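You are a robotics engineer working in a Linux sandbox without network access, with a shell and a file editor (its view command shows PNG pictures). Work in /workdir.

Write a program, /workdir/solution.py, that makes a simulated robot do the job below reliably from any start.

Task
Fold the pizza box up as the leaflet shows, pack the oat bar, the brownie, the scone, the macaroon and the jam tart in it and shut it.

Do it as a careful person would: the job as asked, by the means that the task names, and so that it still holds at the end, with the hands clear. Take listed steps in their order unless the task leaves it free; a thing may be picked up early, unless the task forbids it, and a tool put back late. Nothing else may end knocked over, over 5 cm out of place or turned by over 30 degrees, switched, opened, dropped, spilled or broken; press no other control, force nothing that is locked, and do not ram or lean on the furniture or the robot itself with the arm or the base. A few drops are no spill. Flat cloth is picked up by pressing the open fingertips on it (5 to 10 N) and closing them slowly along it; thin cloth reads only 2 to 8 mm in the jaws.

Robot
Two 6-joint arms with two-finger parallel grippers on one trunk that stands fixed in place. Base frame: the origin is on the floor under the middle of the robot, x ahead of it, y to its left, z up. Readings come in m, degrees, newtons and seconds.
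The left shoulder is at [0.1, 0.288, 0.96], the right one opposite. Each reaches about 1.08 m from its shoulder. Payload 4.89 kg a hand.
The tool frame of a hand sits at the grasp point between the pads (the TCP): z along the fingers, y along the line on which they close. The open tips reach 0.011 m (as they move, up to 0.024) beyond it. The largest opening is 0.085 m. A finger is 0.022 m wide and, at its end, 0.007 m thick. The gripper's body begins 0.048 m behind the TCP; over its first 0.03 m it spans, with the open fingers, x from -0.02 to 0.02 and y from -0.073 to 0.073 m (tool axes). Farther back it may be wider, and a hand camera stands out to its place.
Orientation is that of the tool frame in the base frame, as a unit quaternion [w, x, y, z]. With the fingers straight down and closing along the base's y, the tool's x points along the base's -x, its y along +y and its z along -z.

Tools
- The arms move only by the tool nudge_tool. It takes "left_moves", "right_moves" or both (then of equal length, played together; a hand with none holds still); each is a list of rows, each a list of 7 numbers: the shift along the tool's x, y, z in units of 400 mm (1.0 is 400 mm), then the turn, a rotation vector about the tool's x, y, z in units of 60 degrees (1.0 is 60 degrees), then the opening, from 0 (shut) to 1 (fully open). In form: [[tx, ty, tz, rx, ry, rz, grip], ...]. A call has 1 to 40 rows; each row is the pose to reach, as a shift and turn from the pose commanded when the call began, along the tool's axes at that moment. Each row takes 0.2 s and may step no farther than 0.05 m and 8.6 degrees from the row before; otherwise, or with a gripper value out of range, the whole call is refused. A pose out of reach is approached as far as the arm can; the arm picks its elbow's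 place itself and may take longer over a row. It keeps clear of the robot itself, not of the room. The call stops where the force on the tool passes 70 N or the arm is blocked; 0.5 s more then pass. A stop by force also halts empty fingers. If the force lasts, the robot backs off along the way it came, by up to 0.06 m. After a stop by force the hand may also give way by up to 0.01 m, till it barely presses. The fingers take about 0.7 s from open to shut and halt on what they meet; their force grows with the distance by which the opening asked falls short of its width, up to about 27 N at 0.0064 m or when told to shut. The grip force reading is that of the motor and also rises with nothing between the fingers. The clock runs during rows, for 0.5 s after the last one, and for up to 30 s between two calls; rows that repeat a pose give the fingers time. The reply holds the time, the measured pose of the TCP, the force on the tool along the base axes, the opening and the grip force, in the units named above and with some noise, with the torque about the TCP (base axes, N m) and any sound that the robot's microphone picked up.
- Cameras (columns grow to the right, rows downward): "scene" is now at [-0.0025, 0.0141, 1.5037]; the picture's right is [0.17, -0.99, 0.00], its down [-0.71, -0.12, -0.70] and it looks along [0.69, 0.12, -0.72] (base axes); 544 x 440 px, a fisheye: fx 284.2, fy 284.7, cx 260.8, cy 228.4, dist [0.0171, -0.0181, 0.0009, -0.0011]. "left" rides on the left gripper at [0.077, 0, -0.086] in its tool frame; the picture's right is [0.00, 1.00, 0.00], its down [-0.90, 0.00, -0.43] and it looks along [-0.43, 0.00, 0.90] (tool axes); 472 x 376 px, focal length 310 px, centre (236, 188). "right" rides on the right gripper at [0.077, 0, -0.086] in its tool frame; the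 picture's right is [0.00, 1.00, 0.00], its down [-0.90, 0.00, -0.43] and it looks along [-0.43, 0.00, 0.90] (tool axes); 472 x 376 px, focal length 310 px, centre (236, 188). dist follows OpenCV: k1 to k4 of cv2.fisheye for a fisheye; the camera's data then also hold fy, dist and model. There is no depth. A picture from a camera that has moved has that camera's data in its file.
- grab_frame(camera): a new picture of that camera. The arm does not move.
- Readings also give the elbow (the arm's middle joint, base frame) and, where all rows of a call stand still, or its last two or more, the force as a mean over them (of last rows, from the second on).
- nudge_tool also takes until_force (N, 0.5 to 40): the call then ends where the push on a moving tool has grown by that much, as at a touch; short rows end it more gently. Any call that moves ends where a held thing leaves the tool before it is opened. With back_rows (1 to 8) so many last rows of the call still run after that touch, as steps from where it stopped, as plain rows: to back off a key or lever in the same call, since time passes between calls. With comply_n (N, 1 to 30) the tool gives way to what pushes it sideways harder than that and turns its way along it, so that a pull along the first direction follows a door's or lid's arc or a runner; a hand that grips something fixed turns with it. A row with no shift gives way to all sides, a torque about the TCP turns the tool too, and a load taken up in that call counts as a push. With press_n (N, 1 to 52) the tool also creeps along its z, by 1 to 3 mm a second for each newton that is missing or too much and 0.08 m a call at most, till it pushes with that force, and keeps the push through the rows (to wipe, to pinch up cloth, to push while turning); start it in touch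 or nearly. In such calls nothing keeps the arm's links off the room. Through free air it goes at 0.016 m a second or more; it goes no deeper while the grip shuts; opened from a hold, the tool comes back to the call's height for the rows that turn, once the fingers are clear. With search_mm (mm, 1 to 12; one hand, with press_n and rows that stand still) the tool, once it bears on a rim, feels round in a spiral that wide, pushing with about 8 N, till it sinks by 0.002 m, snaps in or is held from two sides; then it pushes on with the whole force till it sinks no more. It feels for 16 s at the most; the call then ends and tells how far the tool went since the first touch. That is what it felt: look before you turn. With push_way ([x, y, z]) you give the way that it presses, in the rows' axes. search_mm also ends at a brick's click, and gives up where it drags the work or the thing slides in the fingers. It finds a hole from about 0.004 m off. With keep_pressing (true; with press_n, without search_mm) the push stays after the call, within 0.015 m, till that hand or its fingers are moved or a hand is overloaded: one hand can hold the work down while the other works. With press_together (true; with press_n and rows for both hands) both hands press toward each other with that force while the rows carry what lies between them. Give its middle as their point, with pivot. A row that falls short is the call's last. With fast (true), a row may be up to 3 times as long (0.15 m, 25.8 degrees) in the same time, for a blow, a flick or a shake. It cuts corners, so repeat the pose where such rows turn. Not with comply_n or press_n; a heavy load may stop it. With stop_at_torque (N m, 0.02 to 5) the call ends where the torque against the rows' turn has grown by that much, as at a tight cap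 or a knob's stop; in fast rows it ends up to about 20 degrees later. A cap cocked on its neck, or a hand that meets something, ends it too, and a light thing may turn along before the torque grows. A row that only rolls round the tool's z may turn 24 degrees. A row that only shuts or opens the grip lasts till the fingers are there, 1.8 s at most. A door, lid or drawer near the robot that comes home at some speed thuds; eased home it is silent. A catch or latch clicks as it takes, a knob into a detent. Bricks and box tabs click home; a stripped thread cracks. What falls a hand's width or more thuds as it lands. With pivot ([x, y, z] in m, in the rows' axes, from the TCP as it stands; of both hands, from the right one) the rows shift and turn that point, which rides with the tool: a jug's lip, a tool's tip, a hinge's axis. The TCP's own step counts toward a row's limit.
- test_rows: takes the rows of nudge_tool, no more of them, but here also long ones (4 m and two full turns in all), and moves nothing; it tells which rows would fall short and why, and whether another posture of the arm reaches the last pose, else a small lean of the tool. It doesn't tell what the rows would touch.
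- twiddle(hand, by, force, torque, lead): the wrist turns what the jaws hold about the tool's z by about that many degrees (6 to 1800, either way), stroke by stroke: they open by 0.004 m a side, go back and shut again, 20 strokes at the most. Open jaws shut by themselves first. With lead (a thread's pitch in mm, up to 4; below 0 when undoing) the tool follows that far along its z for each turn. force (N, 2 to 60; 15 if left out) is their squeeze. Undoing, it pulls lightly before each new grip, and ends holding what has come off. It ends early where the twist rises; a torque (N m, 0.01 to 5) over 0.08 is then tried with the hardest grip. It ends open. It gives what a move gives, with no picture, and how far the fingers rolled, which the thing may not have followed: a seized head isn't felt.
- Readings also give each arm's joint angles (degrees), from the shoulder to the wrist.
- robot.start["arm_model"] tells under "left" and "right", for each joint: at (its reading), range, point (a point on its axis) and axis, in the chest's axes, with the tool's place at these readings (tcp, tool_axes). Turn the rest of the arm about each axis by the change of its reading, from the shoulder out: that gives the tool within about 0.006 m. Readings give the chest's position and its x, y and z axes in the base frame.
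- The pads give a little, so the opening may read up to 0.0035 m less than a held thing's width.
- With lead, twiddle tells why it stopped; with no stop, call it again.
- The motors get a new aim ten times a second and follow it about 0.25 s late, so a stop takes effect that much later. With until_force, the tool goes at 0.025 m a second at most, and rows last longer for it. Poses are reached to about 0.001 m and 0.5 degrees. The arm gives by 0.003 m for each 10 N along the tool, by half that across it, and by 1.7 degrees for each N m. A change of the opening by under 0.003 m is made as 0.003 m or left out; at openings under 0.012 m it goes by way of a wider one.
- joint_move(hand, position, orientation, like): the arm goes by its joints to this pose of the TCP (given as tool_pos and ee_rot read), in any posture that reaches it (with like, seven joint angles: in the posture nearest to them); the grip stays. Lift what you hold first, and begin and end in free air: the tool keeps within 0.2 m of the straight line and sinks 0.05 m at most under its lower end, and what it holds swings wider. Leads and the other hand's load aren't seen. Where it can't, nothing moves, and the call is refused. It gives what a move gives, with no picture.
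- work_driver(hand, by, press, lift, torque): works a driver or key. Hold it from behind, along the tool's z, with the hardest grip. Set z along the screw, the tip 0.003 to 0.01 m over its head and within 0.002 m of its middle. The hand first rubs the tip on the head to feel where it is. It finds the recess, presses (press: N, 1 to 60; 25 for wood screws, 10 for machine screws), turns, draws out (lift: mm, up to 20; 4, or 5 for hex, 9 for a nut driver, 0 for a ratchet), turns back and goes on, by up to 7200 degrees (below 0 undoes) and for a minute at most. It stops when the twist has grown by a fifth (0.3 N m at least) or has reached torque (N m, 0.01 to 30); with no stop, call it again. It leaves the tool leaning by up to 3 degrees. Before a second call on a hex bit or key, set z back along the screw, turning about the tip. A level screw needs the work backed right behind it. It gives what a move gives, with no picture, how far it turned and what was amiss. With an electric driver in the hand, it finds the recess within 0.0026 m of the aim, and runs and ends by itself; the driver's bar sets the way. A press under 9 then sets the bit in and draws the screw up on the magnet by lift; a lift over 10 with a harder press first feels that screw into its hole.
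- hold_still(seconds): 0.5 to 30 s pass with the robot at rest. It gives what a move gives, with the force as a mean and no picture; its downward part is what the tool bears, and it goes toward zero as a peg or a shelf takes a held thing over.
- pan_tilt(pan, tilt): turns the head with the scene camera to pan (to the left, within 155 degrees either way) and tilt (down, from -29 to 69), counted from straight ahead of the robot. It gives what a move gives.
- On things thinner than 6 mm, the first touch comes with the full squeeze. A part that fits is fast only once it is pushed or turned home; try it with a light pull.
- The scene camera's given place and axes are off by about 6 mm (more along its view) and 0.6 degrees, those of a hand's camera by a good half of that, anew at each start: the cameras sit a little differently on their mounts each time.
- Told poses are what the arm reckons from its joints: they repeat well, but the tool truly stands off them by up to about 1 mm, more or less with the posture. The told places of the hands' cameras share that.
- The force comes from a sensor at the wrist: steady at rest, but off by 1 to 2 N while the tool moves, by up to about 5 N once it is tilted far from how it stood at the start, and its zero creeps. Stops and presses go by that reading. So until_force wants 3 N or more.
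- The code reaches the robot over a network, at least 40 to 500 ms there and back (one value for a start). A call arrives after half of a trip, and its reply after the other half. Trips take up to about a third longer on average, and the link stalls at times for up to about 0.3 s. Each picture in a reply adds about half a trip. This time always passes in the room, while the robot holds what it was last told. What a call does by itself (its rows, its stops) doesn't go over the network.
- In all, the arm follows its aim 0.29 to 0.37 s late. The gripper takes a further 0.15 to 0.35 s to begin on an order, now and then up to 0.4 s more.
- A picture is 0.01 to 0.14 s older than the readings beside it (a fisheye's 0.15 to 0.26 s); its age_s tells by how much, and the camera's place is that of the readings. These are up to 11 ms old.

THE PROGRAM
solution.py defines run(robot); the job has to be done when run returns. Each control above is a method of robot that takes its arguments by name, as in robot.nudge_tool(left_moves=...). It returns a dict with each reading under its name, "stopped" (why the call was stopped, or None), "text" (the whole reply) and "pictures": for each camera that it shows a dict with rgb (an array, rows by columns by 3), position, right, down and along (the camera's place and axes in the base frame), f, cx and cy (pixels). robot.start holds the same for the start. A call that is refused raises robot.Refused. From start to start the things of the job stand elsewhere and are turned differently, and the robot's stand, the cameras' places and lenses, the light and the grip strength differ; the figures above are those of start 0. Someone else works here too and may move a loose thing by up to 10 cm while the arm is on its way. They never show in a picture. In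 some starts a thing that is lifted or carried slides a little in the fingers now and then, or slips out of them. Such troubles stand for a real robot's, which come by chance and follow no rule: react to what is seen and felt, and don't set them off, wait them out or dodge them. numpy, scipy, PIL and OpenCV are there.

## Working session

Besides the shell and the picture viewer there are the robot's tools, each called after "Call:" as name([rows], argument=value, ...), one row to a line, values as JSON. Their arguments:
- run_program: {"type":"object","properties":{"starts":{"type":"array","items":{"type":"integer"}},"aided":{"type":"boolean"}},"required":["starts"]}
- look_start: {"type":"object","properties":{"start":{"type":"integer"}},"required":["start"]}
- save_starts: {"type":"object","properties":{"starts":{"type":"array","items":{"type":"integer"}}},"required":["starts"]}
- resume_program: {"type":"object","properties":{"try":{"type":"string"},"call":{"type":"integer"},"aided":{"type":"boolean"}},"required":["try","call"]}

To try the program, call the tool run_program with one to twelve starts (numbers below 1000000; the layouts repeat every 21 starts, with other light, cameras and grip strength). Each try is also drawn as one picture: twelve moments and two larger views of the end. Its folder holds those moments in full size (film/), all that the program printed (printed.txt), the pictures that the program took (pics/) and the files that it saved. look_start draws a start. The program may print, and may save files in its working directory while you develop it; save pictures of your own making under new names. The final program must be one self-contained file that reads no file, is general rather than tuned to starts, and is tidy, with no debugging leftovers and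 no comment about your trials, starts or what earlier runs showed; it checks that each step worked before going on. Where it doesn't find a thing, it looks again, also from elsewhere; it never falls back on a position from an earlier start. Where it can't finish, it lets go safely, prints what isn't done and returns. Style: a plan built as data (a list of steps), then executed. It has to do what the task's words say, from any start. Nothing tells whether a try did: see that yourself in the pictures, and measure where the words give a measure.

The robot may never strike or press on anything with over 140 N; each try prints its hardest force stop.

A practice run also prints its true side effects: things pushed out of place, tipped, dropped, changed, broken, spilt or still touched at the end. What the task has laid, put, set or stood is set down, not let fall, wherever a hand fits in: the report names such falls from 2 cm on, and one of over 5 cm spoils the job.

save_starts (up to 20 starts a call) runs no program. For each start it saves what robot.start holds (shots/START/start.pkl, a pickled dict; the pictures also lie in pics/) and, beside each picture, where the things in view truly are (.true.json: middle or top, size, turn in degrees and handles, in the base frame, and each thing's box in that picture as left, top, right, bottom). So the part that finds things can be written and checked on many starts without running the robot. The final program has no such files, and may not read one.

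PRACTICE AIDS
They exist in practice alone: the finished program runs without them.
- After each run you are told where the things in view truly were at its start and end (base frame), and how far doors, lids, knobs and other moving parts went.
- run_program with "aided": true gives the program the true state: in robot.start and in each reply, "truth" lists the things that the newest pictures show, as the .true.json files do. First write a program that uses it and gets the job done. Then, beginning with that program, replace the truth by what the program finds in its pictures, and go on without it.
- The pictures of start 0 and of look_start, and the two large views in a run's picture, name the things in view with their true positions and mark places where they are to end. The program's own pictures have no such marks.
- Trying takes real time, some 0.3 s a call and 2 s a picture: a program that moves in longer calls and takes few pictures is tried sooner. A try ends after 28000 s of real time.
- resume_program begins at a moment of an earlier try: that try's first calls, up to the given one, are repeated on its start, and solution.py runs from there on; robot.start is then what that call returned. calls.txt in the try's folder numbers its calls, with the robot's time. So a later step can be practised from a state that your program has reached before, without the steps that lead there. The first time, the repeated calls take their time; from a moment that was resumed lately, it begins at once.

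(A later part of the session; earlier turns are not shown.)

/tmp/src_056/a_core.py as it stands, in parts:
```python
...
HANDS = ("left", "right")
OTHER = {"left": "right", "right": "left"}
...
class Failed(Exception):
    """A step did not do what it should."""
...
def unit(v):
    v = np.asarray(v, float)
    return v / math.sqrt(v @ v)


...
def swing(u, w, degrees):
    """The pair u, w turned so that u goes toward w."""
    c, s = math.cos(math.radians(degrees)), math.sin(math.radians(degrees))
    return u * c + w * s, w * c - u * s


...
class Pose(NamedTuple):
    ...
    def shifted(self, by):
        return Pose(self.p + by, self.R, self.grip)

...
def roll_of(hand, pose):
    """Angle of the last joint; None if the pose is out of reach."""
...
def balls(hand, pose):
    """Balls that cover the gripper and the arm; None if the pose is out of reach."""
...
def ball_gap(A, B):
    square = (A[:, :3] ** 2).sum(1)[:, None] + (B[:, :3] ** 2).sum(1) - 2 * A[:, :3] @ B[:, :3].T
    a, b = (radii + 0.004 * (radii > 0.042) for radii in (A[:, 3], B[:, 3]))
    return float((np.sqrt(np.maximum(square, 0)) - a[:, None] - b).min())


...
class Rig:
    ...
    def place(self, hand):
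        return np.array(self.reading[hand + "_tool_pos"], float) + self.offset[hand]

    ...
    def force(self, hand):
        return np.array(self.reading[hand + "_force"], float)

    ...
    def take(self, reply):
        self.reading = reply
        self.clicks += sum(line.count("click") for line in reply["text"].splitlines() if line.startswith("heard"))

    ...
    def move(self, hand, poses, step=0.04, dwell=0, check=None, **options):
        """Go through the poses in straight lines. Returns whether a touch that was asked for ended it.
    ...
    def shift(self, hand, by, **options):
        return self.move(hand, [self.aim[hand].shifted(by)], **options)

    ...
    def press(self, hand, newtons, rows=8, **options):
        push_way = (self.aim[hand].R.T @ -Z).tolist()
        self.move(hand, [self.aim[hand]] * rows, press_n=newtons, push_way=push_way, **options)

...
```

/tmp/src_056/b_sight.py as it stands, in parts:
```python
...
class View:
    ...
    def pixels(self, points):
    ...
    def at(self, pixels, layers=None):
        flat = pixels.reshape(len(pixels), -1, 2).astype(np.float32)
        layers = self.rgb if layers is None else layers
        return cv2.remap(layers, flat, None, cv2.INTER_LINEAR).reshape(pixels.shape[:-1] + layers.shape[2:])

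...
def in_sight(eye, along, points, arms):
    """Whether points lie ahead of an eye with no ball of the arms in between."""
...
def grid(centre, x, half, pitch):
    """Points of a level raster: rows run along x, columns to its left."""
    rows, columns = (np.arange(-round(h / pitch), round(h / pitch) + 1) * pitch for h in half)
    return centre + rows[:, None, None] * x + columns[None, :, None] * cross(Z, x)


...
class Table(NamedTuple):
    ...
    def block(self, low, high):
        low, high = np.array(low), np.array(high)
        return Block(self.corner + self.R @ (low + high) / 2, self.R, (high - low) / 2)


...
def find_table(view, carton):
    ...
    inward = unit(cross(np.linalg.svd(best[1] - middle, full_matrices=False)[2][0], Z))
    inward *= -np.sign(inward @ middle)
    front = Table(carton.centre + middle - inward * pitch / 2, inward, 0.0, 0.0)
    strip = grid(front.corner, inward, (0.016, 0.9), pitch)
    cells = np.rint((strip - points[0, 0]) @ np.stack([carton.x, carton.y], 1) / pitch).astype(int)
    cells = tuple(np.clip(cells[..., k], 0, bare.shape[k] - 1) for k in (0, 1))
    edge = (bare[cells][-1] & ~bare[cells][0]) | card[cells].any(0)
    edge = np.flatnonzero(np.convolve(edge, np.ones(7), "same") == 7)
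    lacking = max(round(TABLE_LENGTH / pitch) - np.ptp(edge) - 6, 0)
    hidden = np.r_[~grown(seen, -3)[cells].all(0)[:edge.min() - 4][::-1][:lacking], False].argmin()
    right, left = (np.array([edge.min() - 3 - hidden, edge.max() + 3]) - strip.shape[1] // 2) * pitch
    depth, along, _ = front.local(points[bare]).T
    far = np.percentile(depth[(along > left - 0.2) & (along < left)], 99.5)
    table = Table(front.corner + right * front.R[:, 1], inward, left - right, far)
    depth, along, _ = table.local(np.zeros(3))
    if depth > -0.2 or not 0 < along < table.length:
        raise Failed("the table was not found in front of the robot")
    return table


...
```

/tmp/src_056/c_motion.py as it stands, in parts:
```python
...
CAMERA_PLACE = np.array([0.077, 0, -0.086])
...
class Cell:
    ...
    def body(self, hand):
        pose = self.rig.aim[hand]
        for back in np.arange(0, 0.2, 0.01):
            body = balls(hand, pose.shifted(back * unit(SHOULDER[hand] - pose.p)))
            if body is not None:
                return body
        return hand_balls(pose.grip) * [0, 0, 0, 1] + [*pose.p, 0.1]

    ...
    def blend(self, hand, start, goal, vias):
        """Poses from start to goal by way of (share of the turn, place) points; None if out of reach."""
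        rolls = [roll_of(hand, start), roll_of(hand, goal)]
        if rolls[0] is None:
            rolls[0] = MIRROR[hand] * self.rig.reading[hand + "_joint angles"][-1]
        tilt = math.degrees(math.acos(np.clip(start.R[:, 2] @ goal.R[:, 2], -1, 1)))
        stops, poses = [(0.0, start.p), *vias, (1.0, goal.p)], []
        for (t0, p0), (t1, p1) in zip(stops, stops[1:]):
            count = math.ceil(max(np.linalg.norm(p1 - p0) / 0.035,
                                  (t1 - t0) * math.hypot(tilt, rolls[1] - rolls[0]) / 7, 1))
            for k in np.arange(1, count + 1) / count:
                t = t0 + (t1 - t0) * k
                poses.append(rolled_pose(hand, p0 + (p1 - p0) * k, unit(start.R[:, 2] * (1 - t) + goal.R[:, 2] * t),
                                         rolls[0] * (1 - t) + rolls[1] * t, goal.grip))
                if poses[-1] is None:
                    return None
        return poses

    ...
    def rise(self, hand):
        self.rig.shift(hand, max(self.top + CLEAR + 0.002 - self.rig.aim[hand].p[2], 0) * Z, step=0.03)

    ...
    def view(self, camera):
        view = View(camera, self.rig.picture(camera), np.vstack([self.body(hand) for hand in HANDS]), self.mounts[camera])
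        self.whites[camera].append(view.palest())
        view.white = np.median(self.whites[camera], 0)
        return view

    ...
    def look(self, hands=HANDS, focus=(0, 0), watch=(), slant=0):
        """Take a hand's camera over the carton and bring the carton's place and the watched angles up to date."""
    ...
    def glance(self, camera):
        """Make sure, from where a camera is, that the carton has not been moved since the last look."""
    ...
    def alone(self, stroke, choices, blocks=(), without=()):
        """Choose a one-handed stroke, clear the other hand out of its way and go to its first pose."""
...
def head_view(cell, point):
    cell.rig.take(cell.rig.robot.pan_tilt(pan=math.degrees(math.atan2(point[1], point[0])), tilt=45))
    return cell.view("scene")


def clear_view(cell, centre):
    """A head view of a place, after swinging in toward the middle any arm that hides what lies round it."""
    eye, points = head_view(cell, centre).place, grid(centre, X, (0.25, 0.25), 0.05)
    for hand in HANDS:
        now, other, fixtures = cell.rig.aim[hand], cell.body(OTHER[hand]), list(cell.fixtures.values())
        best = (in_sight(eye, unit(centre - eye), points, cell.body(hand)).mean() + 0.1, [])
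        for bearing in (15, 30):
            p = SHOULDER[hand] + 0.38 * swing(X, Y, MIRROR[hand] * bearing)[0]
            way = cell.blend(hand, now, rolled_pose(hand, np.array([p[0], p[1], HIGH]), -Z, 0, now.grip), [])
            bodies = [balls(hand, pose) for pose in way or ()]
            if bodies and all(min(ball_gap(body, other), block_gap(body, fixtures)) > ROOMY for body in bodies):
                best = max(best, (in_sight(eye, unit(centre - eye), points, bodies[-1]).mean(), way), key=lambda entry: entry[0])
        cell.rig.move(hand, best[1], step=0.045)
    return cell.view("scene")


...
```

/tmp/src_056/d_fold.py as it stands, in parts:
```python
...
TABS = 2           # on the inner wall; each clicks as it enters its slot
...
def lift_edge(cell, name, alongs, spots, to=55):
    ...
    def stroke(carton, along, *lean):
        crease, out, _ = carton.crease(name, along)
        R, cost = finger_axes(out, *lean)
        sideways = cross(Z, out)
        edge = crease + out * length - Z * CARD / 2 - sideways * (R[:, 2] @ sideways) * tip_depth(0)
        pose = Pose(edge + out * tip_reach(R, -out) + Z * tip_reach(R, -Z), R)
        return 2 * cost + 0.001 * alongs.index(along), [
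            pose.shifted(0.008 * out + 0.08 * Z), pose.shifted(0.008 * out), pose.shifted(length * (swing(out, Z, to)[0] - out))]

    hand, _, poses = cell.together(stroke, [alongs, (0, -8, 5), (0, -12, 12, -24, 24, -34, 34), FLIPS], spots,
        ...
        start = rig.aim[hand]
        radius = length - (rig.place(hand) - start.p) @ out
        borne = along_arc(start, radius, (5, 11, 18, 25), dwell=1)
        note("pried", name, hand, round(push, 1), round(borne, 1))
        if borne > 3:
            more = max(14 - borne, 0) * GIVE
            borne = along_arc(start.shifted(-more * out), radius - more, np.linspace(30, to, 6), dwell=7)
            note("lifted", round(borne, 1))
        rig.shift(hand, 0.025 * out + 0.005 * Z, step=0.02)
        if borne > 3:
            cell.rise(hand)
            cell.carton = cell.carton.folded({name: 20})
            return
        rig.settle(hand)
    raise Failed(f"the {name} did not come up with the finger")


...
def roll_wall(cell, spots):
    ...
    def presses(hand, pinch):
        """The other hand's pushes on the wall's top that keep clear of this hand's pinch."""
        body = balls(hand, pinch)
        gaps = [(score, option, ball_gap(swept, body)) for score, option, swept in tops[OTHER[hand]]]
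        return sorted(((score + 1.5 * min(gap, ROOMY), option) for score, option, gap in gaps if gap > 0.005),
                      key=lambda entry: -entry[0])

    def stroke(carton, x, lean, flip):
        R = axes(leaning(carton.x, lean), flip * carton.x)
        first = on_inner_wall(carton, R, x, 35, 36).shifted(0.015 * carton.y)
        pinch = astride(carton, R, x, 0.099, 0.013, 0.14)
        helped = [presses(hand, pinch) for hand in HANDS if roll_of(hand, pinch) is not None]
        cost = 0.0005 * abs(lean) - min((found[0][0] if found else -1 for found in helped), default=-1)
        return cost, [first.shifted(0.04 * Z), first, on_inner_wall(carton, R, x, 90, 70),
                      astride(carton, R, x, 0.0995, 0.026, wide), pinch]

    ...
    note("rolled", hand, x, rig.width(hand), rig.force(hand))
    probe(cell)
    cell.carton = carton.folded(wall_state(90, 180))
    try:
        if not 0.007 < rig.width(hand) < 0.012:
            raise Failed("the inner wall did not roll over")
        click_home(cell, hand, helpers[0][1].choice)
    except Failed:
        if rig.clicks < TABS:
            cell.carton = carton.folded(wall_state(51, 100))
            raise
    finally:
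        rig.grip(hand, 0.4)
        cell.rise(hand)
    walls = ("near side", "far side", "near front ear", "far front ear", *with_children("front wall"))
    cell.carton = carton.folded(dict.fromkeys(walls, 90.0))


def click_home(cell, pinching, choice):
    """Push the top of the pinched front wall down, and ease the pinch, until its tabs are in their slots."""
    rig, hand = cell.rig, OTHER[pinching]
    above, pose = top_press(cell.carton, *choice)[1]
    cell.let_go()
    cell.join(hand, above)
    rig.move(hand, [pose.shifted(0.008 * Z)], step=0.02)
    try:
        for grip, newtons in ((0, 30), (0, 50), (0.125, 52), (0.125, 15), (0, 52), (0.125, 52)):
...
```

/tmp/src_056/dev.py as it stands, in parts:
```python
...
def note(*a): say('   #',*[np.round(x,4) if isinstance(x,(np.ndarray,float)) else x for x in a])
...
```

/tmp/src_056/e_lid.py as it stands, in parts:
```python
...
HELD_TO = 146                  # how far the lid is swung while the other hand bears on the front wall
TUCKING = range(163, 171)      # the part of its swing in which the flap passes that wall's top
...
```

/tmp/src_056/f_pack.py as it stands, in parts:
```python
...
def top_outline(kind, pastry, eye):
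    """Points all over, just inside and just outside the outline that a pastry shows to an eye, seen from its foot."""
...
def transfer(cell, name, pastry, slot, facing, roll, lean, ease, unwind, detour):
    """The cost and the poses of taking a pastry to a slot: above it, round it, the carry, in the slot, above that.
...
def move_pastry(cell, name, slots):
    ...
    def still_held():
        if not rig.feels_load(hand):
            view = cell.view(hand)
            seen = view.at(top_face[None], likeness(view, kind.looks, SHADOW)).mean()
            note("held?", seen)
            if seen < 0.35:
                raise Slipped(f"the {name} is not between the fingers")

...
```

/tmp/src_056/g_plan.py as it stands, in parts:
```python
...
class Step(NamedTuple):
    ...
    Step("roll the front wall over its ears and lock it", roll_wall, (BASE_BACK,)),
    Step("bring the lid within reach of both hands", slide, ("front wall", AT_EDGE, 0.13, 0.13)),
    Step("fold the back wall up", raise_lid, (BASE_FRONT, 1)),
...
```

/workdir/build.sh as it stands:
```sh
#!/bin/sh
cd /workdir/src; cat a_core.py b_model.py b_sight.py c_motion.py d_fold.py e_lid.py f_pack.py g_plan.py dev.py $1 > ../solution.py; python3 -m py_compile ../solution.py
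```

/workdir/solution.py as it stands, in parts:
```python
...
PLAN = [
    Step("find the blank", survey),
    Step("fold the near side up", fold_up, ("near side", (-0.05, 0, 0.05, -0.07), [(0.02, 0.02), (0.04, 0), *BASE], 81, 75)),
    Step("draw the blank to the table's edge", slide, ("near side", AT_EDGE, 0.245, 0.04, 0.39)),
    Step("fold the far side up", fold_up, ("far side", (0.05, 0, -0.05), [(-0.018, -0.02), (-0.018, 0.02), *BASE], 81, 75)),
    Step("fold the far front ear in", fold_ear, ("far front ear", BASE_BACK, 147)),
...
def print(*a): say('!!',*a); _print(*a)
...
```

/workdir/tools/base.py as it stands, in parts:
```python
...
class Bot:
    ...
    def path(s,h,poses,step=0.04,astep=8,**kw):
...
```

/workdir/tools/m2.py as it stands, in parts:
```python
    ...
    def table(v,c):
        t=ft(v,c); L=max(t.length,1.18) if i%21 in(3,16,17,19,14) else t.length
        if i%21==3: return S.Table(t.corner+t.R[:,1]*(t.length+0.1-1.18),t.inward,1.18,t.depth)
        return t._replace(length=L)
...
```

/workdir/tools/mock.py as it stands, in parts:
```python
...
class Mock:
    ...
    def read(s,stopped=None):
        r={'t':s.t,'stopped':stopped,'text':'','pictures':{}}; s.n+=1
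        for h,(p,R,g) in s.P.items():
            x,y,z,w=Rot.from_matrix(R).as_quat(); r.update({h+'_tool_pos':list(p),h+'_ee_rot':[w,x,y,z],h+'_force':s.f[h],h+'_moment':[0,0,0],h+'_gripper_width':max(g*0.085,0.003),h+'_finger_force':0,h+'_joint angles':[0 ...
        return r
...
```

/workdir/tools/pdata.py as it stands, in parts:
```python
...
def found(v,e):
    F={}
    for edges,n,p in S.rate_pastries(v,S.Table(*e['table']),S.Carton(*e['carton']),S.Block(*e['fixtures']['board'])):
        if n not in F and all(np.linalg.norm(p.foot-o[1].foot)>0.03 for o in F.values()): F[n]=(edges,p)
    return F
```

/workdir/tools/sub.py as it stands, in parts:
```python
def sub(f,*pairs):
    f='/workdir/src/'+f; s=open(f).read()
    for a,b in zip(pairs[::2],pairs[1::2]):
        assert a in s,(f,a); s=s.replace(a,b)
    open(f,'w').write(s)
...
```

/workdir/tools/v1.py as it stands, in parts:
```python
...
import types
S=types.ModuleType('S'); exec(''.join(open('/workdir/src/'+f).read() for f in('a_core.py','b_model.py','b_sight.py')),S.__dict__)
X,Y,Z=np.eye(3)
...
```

```bash
cd /workdir && python3 - <<'E'
import sys; sys.path.insert(0,'tools')
from sub import *
sub('d_fold.py','''        rig.shift(hand, 0.025 * out + 0.005 * Z, step=0.02)
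        if borne > 3:''','''        rig.shift(hand, 0.025 * out + 0.005 * Z, step=0.02)
        rig.trail[hand].clear()
        if borne > 3:''',
'''        body = balls(hand, pinch)
        gaps = [(score, option, ball_gap(swept, body)) for score, option, swept in tops[OTHER[hand]]]
''','''        body = balls(hand, pinch)
        gaps = [(score, option, ball_gap(swept, body)) for score, option, swept in tops[OTHER[hand]] if body is not None]
''',
'''        helped = [presses(hand, pinch) for hand in HANDS if roll_of(hand, pinch) is not None]
        cost = 0.0005 * abs(lean) - min((found[0][0] if found else -1 for found in helped), default=-1)
''','''        helped = [presses(hand, pinch) for hand in HANDS if roll_of(hand, pinch) is not None]
        cost = 0.0005 * abs(lean) - min((found[0][0] if found else -1 for found in helped), default=-1)
''',
'''    if rig.clicks < TABS:
        raise Failed("the tabs did not click home")
''','''    if rig.clicks < TABS:
        raise Failed("the tabs did not click home")


def seat_wall(cell):
    """Push the locked front wall down in its middle, so that the tabs go all the way in."""
    rig = cell.rig
    cell.look()
    hand, _, _, (_, pose) = cell.alone(top_press, [[0], (0, -15, 15, -28, 28), [0], (0, 90, 180, 270)])
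    cell.glance(hand)
    rig.move(hand, [pose.shifted(0.008 * Z)], step=0.02)
    rig.press(hand, 45)
    height = rig.place(hand)[2] - pose.p[2]
    note("seated", hand, height, rig.force(hand))
    cell.rise(hand)
    if abs(height - 0.002) > 0.004:
        raise Failed("the wall's top was not felt at its height")
''')
sub('g_plan.py','''    Step("bring the lid within reach''','''    Step("push the locked wall all the way down", seat_wall),
    Step("bring the lid within reach''')
sub('c_motion.py','''        rolls = [roll_of(hand, start), roll_of(hand, goal)]
        if rolls[0] is None:''','''        rolls = [roll_of(hand, start), roll_of(hand, goal)]
        if rolls[1] is None:
            return None
        if rolls[0] is None:''')
sub('b_sight.py','''    lacking = max(''','''    if not len(edge):
        raise Failed("the table's ends were not found")
    lacking = max(''',
'''    far = np.percentile(depth[(along > left - 0.2) & (along < left)], 99.5)
''','''    far = np.percentile(np.r_[0, depth[(along > left - 0.2) & (along < left)]], 99.5)
''',
'''    if depth > -0.2 or not 0 < along < table.length:''','''    if far < 0.2 or depth > -0.2 or not 0 < along < table.length:''')
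E
cat tools/m2.py | head -120
```

```text
"""Kinematic dry run of the whole plan: real scene picture for the room, perfect looks."""
import sys; sys.path.insert(0,'/workdir/tools')
from mock import *
from cam import truth
import io,contextlib
def go(i,verbose):
    S=load(); X,Y,Z=np.eye(3); r=Mock(i); T=truth(i); S.TRUTH.update(T)
    arms0=np.vstack([S.balls(h,S.Rig(r).aim[h]) for h in S.HANDS]); scene=S.View('scene',r.start['pictures']['scene'],arms0,np.zeros(8))
    b=T['pizza box']; true=S.Carton([*b['centre'][:2],0.74],(b['yaw'])%360-180)
    S.head_view=lambda cell,p:scene; S.search_carton=lambda *a:(0.2,true)
    S.fit_carton=lambda c,*a,**k:(c,[]); S.Cell.view=lambda s,c:scene; S.likeness=lambda *a:None; S.note=(lambda *a:print(*a) if a[0]=='lid' else None)
    ft=S.find_table
    def table(v,c):
        t=ft(v,c); L=max(t.length,1.18) if i%21 in(3,16,17,19,14) else t.length
        if i%21==3: return S.Table(t.corner+t.R[:,1]*(t.length+0.1-1.18),t.inward,1.18,t.depth)
        return t._replace(length=L)
    S.find_table=table; S.feel_table=(lambda f:lambda c:(f(c),0.74)[1])(S.feel_table)
    counts=[]
    def fit(s,view,watch):
        h=s.last; v=s.foresee(h,s.rig.aim[h]); a,b=s.telling(s.carton,v,S.contour(s.carton,v)); counts.append((int(a.sum()),int(b.sum()))); return True
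    S.Cell.fit=fit; S.Cell.glance=lambda s,h:None
    tr=S.Cell.travel
    def travel(s,h,g): s.last=h; tr(s,h,g)
    S.Cell.travel=travel
    P={n:S.Pastry(np.array([*T[n]['centre'][:2],0.75]),T[n]['yaw']) for n in S.PASTRIES}
    def spot(cell,h): cell.pastries=dict(P); return P
    S.spot_pastries=spot; S.fit_pastry=lambda v,k,a,f:(1,[p for p in P.values() if np.allclose(p.foot,f)][0]); S.Rig.feels_load=lambda s,h:True; S.probe=lambda *a:None; mp=S.move_pastry
    def move_pastry(cell,n,sl):
        s=mp(cell,n,sl); k=S.PASTRIES[n]; P[n]=S.Pastry(s,cell.carton.yaw+k.heading); d=np.linalg.norm(s-cell.carton.at(*k.slot,0.003))
        if d>0.001: print(i,n,'slot off',d)
        return s
    S.move_pastry=move_pastry
    nudge=r.nudge_tool
    def nud(until_force=None,**k):
        rows=k.get('left_moves') or k.get('right_moves'); h='left' if 'left_moves' in k else 'right'
        fn=[f.function for f in __import__('inspect').stack(0)[1:5]]
        touch=until_force and ('lift_edge' in fn or 'feel_table' in fn) and 'together' not in fn and 'hold' not in fn
        z0=r.P[h][0].copy(); out=nudge(until_force=until_force if touch else None,**k)
        if not k.get('press_n'):
            f=np.array([0,0,0.])
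            if fn[0]=='move' and fn[1] in ('along_arc','push_over','raise_front','raise_lid') and not touch and (fn[1]!='raise_lid' or len(rows)>15): f=np.array([0,0,9.])
            r.f[h]=list(f); out=r.read(out['stopped'])
        elif k['press_n']>=50: out['text']='heard: click, click'
        elif k['press_n']==22: r.P[h][0]=r.P[h][0]-0.005*Z; out=r.read()
        if 'roll_wall' in fn: out[h+'_gripper_width']=0.0092
        out[h+'_finger_force']=3
        return out
    r.nudge_tool=nud
    info=[]; team=S.Cell.team
    def team2(s,*a):
        o,hold,body=team(s,*a); sw=np.vstack(S.sweep(o.hand,o.poses)); info.append(f"{o.hand[0]}{o.choice}{'H' if hold else 'k'}{S.ball_gap(sw,body)*1000:.0f}"); return o,hold,body
    S.Cell.team=team2; alone=S.Cell.alone
    def alone2(s,st,ch,blocks=(),without=()):
        o=alone(s,st,ch,blocks,without); g=min(s.room_gap(b,blocks,without) for b in S.sweep(o.hand,o.poses)); info.append(f"{o.hand[0]}{o.choice[-6:]}g{g*1000:.0f}"); return o
    S.Cell.alone=alone2
    cell=S.Cell(r); t0=time.time()
    import os; J=os.environ.get('JIT'); rng=np.random.default_rng(int(J or 0)*100+i)
    if J:
        fb=S.find_board; db=np.r_[rng.uniform(-0.012,0.012,2),0]; S.find_board=lambda *a:(lambda b:b._replace(centre=b.centre+db))(fb(*a))
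    import os,pickle
    FROM=os.environ.get('FROM'); f=f'/tmp/m2_{i}.pkl'; snaps=pickle.load(open(f,'rb')) if FROM else {}
    for st in S.PLAN:
        if FROM:
            if not st.says.startswith(FROM): continue
            FROM=None; d,PP,P0=snaps[st.says]; S.restore(cell,d); r.P=PP; cell.rig.reading=r.read(); P.update({k:S.Pastry(*v) for k,v in P0.items()})
            if os.environ.get('DIAG'): exec(open(os.environ['DIAG']).read(),{**vars(S),'cell':cell,'S':S,'P':P,'st':st,'i':i}); return
        import copy; snaps[st.says]=(S.snapshot(cell),copy.deepcopy(r.P),{k:tuple(v) for k,v in P.items()}); pickle.dump(snaps,open(f,'wb'))
        t1=time.time(); info.clear(); n=len(counts)
        try: st.action(cell,*st.arguments)
        except S.Failed as e: print(i,'FAILED',st.says,e,info); return
        if J and st.action is S.slide: cell.carton=cell.carton.placed(cell.carton.centre+np.r_[rng.uniform(-0.005,0.005,2),0],cell.carton.yaw+rng.uniform(-1.5,1.5))
        if verbose: print(f"T{r.t:.0f} cpu{time.time()-t1:.1f}",st.says,*info,counts[n:])
    print(i,'ok sim',round(r.t),'calls',r.n,'cpu',round(time.time()-t0),'looks',len(counts),'weakest',sorted(counts,key=min)[:3])
for a in sys.argv[1:]: go(int(a.rstrip('v')),a.endswith('v'))
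```

```bash
cd /workdir && sed -i "s/        elif k\['press_n'\]==22:/        elif k['press_n'] in(22,45):/" tools/m2.py && ./build.sh && cat > final.sh <<'E'
#!/bin/sh
# builds the program without the development aids
cd /workdir/src; cat a_core.py b_model.py b_sight.py c_motion.py d_fold.py e_lid.py f_pack.py g_plan.py | grep -vE '^\s*(note|say|probe|probe_pastries)\(' > ${1:-../solution.py}; python3 -m py_compile ${1:-../solution.py}
E
chmod +x final.sh; ./final.sh /tmp/final.py; grep -n 'note(\|say(\|probe' /tmp/final.py; wc /tmp/final.py; cat > /tmp/unused.py <<'E'
import ast,sys,collections
src=open('/tmp/final.py').read(); t=ast.parse(src)
loads=collections.Counter()
for n in ast.walk(t):
    if isinstance(n,ast.Name) and isinstance(n.ctx,ast.Load): loads[n.id]+=1
    if isinstance(n,ast.Attribute) and isinstance(n.ctx,ast.Load): loads[n.attr]+=1
for n in ast.walk(t):
    if isinstance(n,(ast.FunctionDef,ast.ClassDef)) and not loads[n.name]: print('unused def',n.name)
    if isinstance(n,ast.Attribute) and isinstance(n.ctx,ast.Store) and not loads[n.attr]: print('unused attr',n.attr)
    if isinstance(n,(ast.Import,ast.ImportFrom)):
        for a in n.names:
            if not loads[a.asname or a.name]: print('unused import',a.name)
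for n in t.body:
    if isinstance(n,ast.Assign):
        for x in ast.walk(n.targets[0]):
            if isinstance(x,ast.Name) and not loads[x.id]: print('unused global',x.id)
for f in ast.walk(t):
    if isinstance(f,ast.FunctionDef):
        L={n.id for n in ast.walk(f) if isinstance(n,ast.Name) and isinstance(n.ctx,ast.Load)}
        S={n.id for n in ast.walk(f) if isinstance(n,ast.Name) and isinstance(n.ctx,ast.Store)}|{a.arg for a in f.args.args}
        u=[s for s in S-L if s not in('_','self')]
        if u: print(f.name,f.lineno,u)
print('long',[(i+1,len(l)) for i,l in enumerate(src.splitlines()) if len(l)>128])
E
python3 /tmp/unused.py; (FROM='roll' tools/all.sh | grep -v '^lid')
```

```text
632:        probes = (pixels + side[:, None] * thickness)[:, None] + normal[:, None] * np.array([-4, 1.2, 3, 6])[:, None]
633:        filled = cv2.remap(mask, 2 * probes.astype(np.float32), None, cv2.INTER_NEAREST)
  2285  13772 110887 /tmp/final.py
unused def run
unused def __init__
unused def __init__
unused def __init__
unused def __init__
long [(781, 129), (1219, 129), (1333, 129), (1656, 133), (1757, 131), (1786, 130), (2098, 131), (2121, 129), (2151, 134)]
Still running in the background as job /tmp/bash_jobs.1000/1a26be442a7b (pid 13842).
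```

```bash
tail -24 /tmp/bash_jobs.1000/1a26be442a7b/stdout; cat /tmp/bash_jobs.1000/1a26be442a7b/stderr | tail; cd /workdir; for n in 781 1219 1333 1656 1757 1786 2098 2121 2151; do sed -n ${n}p /tmp/final.py; done
```

```text
unused def __init__
unused def __init__
long [(781, 129), (1219, 129), (1333, 129), (1656, 133), (1757, 131), (1786, 130), (2098, 131), (2121, 129), (2151, 134)]
0 ok sim 669 calls 458 cpu 57 looks 26 weakest [(10, 57), (10, 65), (11, 62)]
1 ok sim 664 calls 458 cpu 71 looks 26 weakest [(5, 45), (7, 87), (8, 62)]
2 ok sim 679 calls 458 cpu 69 looks 26 weakest [(10, 65), (11, 62), (12, 57)]
3 ok sim 701 calls 470 cpu 38 looks 27 weakest [(3, 59), (4, 18), (7, 56)]
4 ok sim 684 calls 460 cpu 73 looks 26 weakest [(10, 64), (11, 62), (12, 57)]
5 ok sim 679 calls 458 cpu 67 looks 26 weakest [(10, 65), (11, 63), (12, 57)]
6 ok sim 674 calls 456 cpu 53 looks 26 weakest [(7, 88), (8, 63), (11, 62)]
7 ok sim 652 calls 456 cpu 70 looks 26 weakest [(6, 72), (9, 58), (9, 64)]
8 ok sim 681 calls 458 cpu 73 looks 26 weakest [(10, 64), (11, 64), (12, 57)]
9 ok sim 666 calls 456 cpu 52 looks 26 weakest [(9, 65), (11, 65), (12, 115)]
10 ok sim 672 calls 456 cpu 49 looks 26 weakest [(6, 61), (8, 58), (8, 64)]
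11 ok sim 679 calls 462 cpu 60 looks 26 weakest [(9, 66), (10, 56), (11, 58)]
12 ok sim 664 calls 458 cpu 66 looks 26 weakest [(7, 88), (8, 65), (8, 73)]
13 ok sim 665 calls 456 cpu 73 looks 26 weakest [(6, 59), (9, 58), (9, 64)]
14 ok sim 720 calls 478 cpu 40 looks 27 weakest [(5, 14), (9, 59), (9, 59)]
15 ok sim 681 calls 460 cpu 73 looks 26 weakest [(10, 57), (10, 65), (11, 62)]
16 ok sim 691 calls 470 cpu 40 looks 27 weakest [(3, 59), (4, 16), (7, 57)]
17 ok sim 676 calls 458 cpu 65 looks 26 weakest [(10, 65), (11, 61), (12, 57)]
18 ok sim 674 calls 458 cpu 51 looks 26 weakest [(10, 65), (11, 61), (12, 57)]
19 ok sim 698 calls 460 cpu 71 looks 26 weakest [(10, 65), (11, 61), (12, 57)]
20 ok sim 685 calls 468 cpu 48 looks 27 weakest [(4, 12), (6, 97), (8, 59)]
    return table.block((foot, other.min(initial=table.length / 2) - 0.02, 0), (table.depth, other.max(initial=0.1) + 0.02, 0.32))
                best = max(best, (in_sight(eye, unit(centre - eye), points, bodies[-1]).mean(), way), key=lambda entry: entry[0])
            pose.shifted(0.008 * out + 0.08 * Z), pose.shifted(0.008 * out), pose.shifted(length * (swing(out, Z, to)[0] - out))]
    return cell.berth and np.linalg.norm(cell.carton.centre - cell.berth[1]) + 0.002 * abs(cell.carton.yaw - cell.berth[2]) > allowed
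        """Near the crease at first, which keeps the back wall up; farther out before the box is let go, which takes less force."""
        meetings = [(1, HELD_TO - 12, ()), (1, HELD_TO, ()), (2, HELD_TO + 8, ()), (2, TUCKING[0], ()), (3, TUCKING[0], ["flap"])]
            return cell.alone(lambda _, *choice: transfer(cell, name, pastry, *choice), [[slot], (facing, facing + 180), *choices],
    top_face = view.pixels(pastry.foot + top_outline(kind, pastry, take.p + take.R @ CAMERA_PLACE)[0] + rig.aim[hand].p - take.p)
        rig.move(hand, [pose for pose in reversed(rig.trail[hand]) if pose.p[2] > carry[0].p[2] - 0.005], step=0.02, check=still_held)
```

```bash
cd /workdir && python3 - <<'E'
import sys; sys.path.insert(0,'tools')
from sub import *
sub('b_sight.py','''    return table.block((foot, other.min(initial=table.length / 2) - 0.02, 0), (table.depth, other.max(initial=0.1) + 0.02, 0.32))
''','''    right, left = other.min(initial=table.length / 2) - 0.02, other.max(initial=0.1) + 0.02
    return table.block((foot, right, 0), (table.depth, left, 0.32))
''')
sub('c_motion.py','''    eye, points = head_view(cell, centre).place, grid(centre, X, (0.25, 0.25), 0.05)
    for hand in HANDS:''','''    eye, points = head_view(cell, centre).place, grid(centre, X, (0.25, 0.25), 0.05)

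    def unhidden(body):
        return in_sight(eye, unit(centre - eye), points, body).mean()

    for hand in HANDS:''',
'''(in_sight(eye, unit(centre - eye), points, cell.body(hand)).mean() + 0.1, [])''','''(unhidden(cell.body(hand)) + 0.1, [])''',
'''(in_sight(eye, unit(centre - eye), points, bodies[-1]).mean(), way)''','''(unhidden(bodies[-1]), way)''')
sub('d_fold.py','''        return 2 * cost + 0.001 * alongs.index(along), [
            pose.shifted(0.008 * out + 0.08 * Z), pose.shifted(0.008 * out), pose.shifted(length * (swing(out, Z, to)[0] - out))]
''','''        beside, lifted = pose.shifted(0.008 * out), pose.shifted(length * (swing(out, Z, to)[0] - out))
        return 2 * cost + 0.001 * alongs.index(along), [beside.shifted(0.08 * Z), beside, lifted]
''')
sub('e_lid.py','''    return cell.berth and np.linalg.norm(cell.carton.centre - cell.berth[1]) + 0.002 * abs(cell.carton.yaw - cell.berth[2]) > allowed
''','''    if not cell.berth:
        return False
    _, centre, yaw = cell.berth
    return np.linalg.norm(cell.carton.centre - centre) + 0.002 * abs(cell.carton.yaw - yaw) > allowed
''',
'''        """Near the crease at first, which keeps the back wall up; farther out before the box is let go, which takes less force."""
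''','''        """Near the crease at first, which keeps the back wall up; then farther out, which takes less force."""
''',
'''        meetings = [(1, HELD_TO - 12, ()), (1, HELD_TO, ()), (2, HELD_TO + 8, ()), (2, TUCKING[0], ()), (3, TUCKING[0], ["flap"])]
''','''        meetings = [(1, HELD_TO - 12, ()), (1, HELD_TO, ()), (2, HELD_TO + 8, ()), (2, TUCKING[0], ()),
                    (3, TUCKING[0], ["flap"])]
''')
sub('f_pack.py','''            return cell.alone(lambda _, *choice: transfer(cell, name, pastry, *choice), [[slot], (facing, facing + 180), *choices],
''','''            return cell.alone(lambda _, *choice: transfer(cell, name, pastry, *choice),
                              [[slot], (facing, facing + 180), *choices],
''',
'''    top_face = view.pixels(pastry.foot + top_outline(kind, pastry, take.p + take.R @ CAMERA_PLACE)[0] + rig.aim[hand].p - take.p)
''','''    top = pastry.foot + top_outline(kind, pastry, take.p + take.R @ CAMERA_PLACE)[0]
    held_pixels = view.pixels(top + rig.aim[hand].p - take.p)
''','view.at(top_face[None]','view.at(held_pixels[None]',
'''        rig.move(hand, [pose for pose in reversed(rig.trail[hand]) if pose.p[2] > carry[0].p[2] - 0.005], step=0.02, check=still_held)
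''','''        way_back = [pose for pose in reversed(rig.trail[hand]) if pose.p[2] > carry[0].p[2] - 0.005]
        rig.move(hand, way_back, step=0.02, check=still_held)
''')
s=open('src/a_core.py').read()
doc='''"""Fold a pizza box from its blank, pack five pastries in it and shut it.

PLAN, at the end, lists the steps; run carries them out. The carton is tracked with a model of its panels that is
fitted to the pictures. Each stroke is chosen from many ways of doing it, by the room that it leaves the arms, and
is checked by force, grip width, sound or sight. After a failed step the robot backs out, looks and tries again.
"""
'''
if not s.startswith('"""'): open('src/a_core.py','w').write(doc+s)
E
./build.sh; ./final.sh /tmp/final.py; python3 /tmp/unused.py; python3 tools/m2.py 3 | tail -1; ./final.sh; sed -n 1,12p solution.py; tail -22 solution.py; grep -n -B3 -A3 '^# ------' solution.py | grep -c .
```

```text
unused def run
unused def __init__
unused def __init__
unused def __init__
unused def __init__
long []
3 ok sim 1162 calls 755 cpu 42 looks 41 weakest [(3, 59), (4, 18), (7, 56)]
"""Fold a pizza box from its blank, pack five pastries in it and shut it.

PLAN, at the end, lists the steps; run carries them out. The carton is tracked with a model of its panels that is
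fitted to the pictures. Each stroke is chosen from many ways of doing it, by the room that it leaves the arms, and
is checked by force, grip width, sound or sight. After a failed step the robot backs out, looks and tries again.
"""
import contextlib
import functools
import itertools
import math
from typing import NamedTuple

            if attempt and step.action is not survey:
                find_again(cell)
            if step.action not in (slide, clear_hands) and adrift(cell, 0.03):
                slide(cell, *cell.berth[0])
            step.action(cell, *step.arguments)
            return True
        except (Failed, cell.rig.robot.Refused) as trouble:
            print(f"{step.says}: {trouble}")
            if isinstance(trouble, Blocked):
                cell.widen()
            cell.unsure = cell.springs
            withdraw(cell)
    return False


def run(robot):
    cell = Cell(robot)
    for done, step in enumerate(PLAN):
        if not carry_out(cell, step):
            print("Not done:", "; ".join(rest.says for rest in PLAN[done:]))
            return
    print("The box is folded, packed and shut.")
103
```

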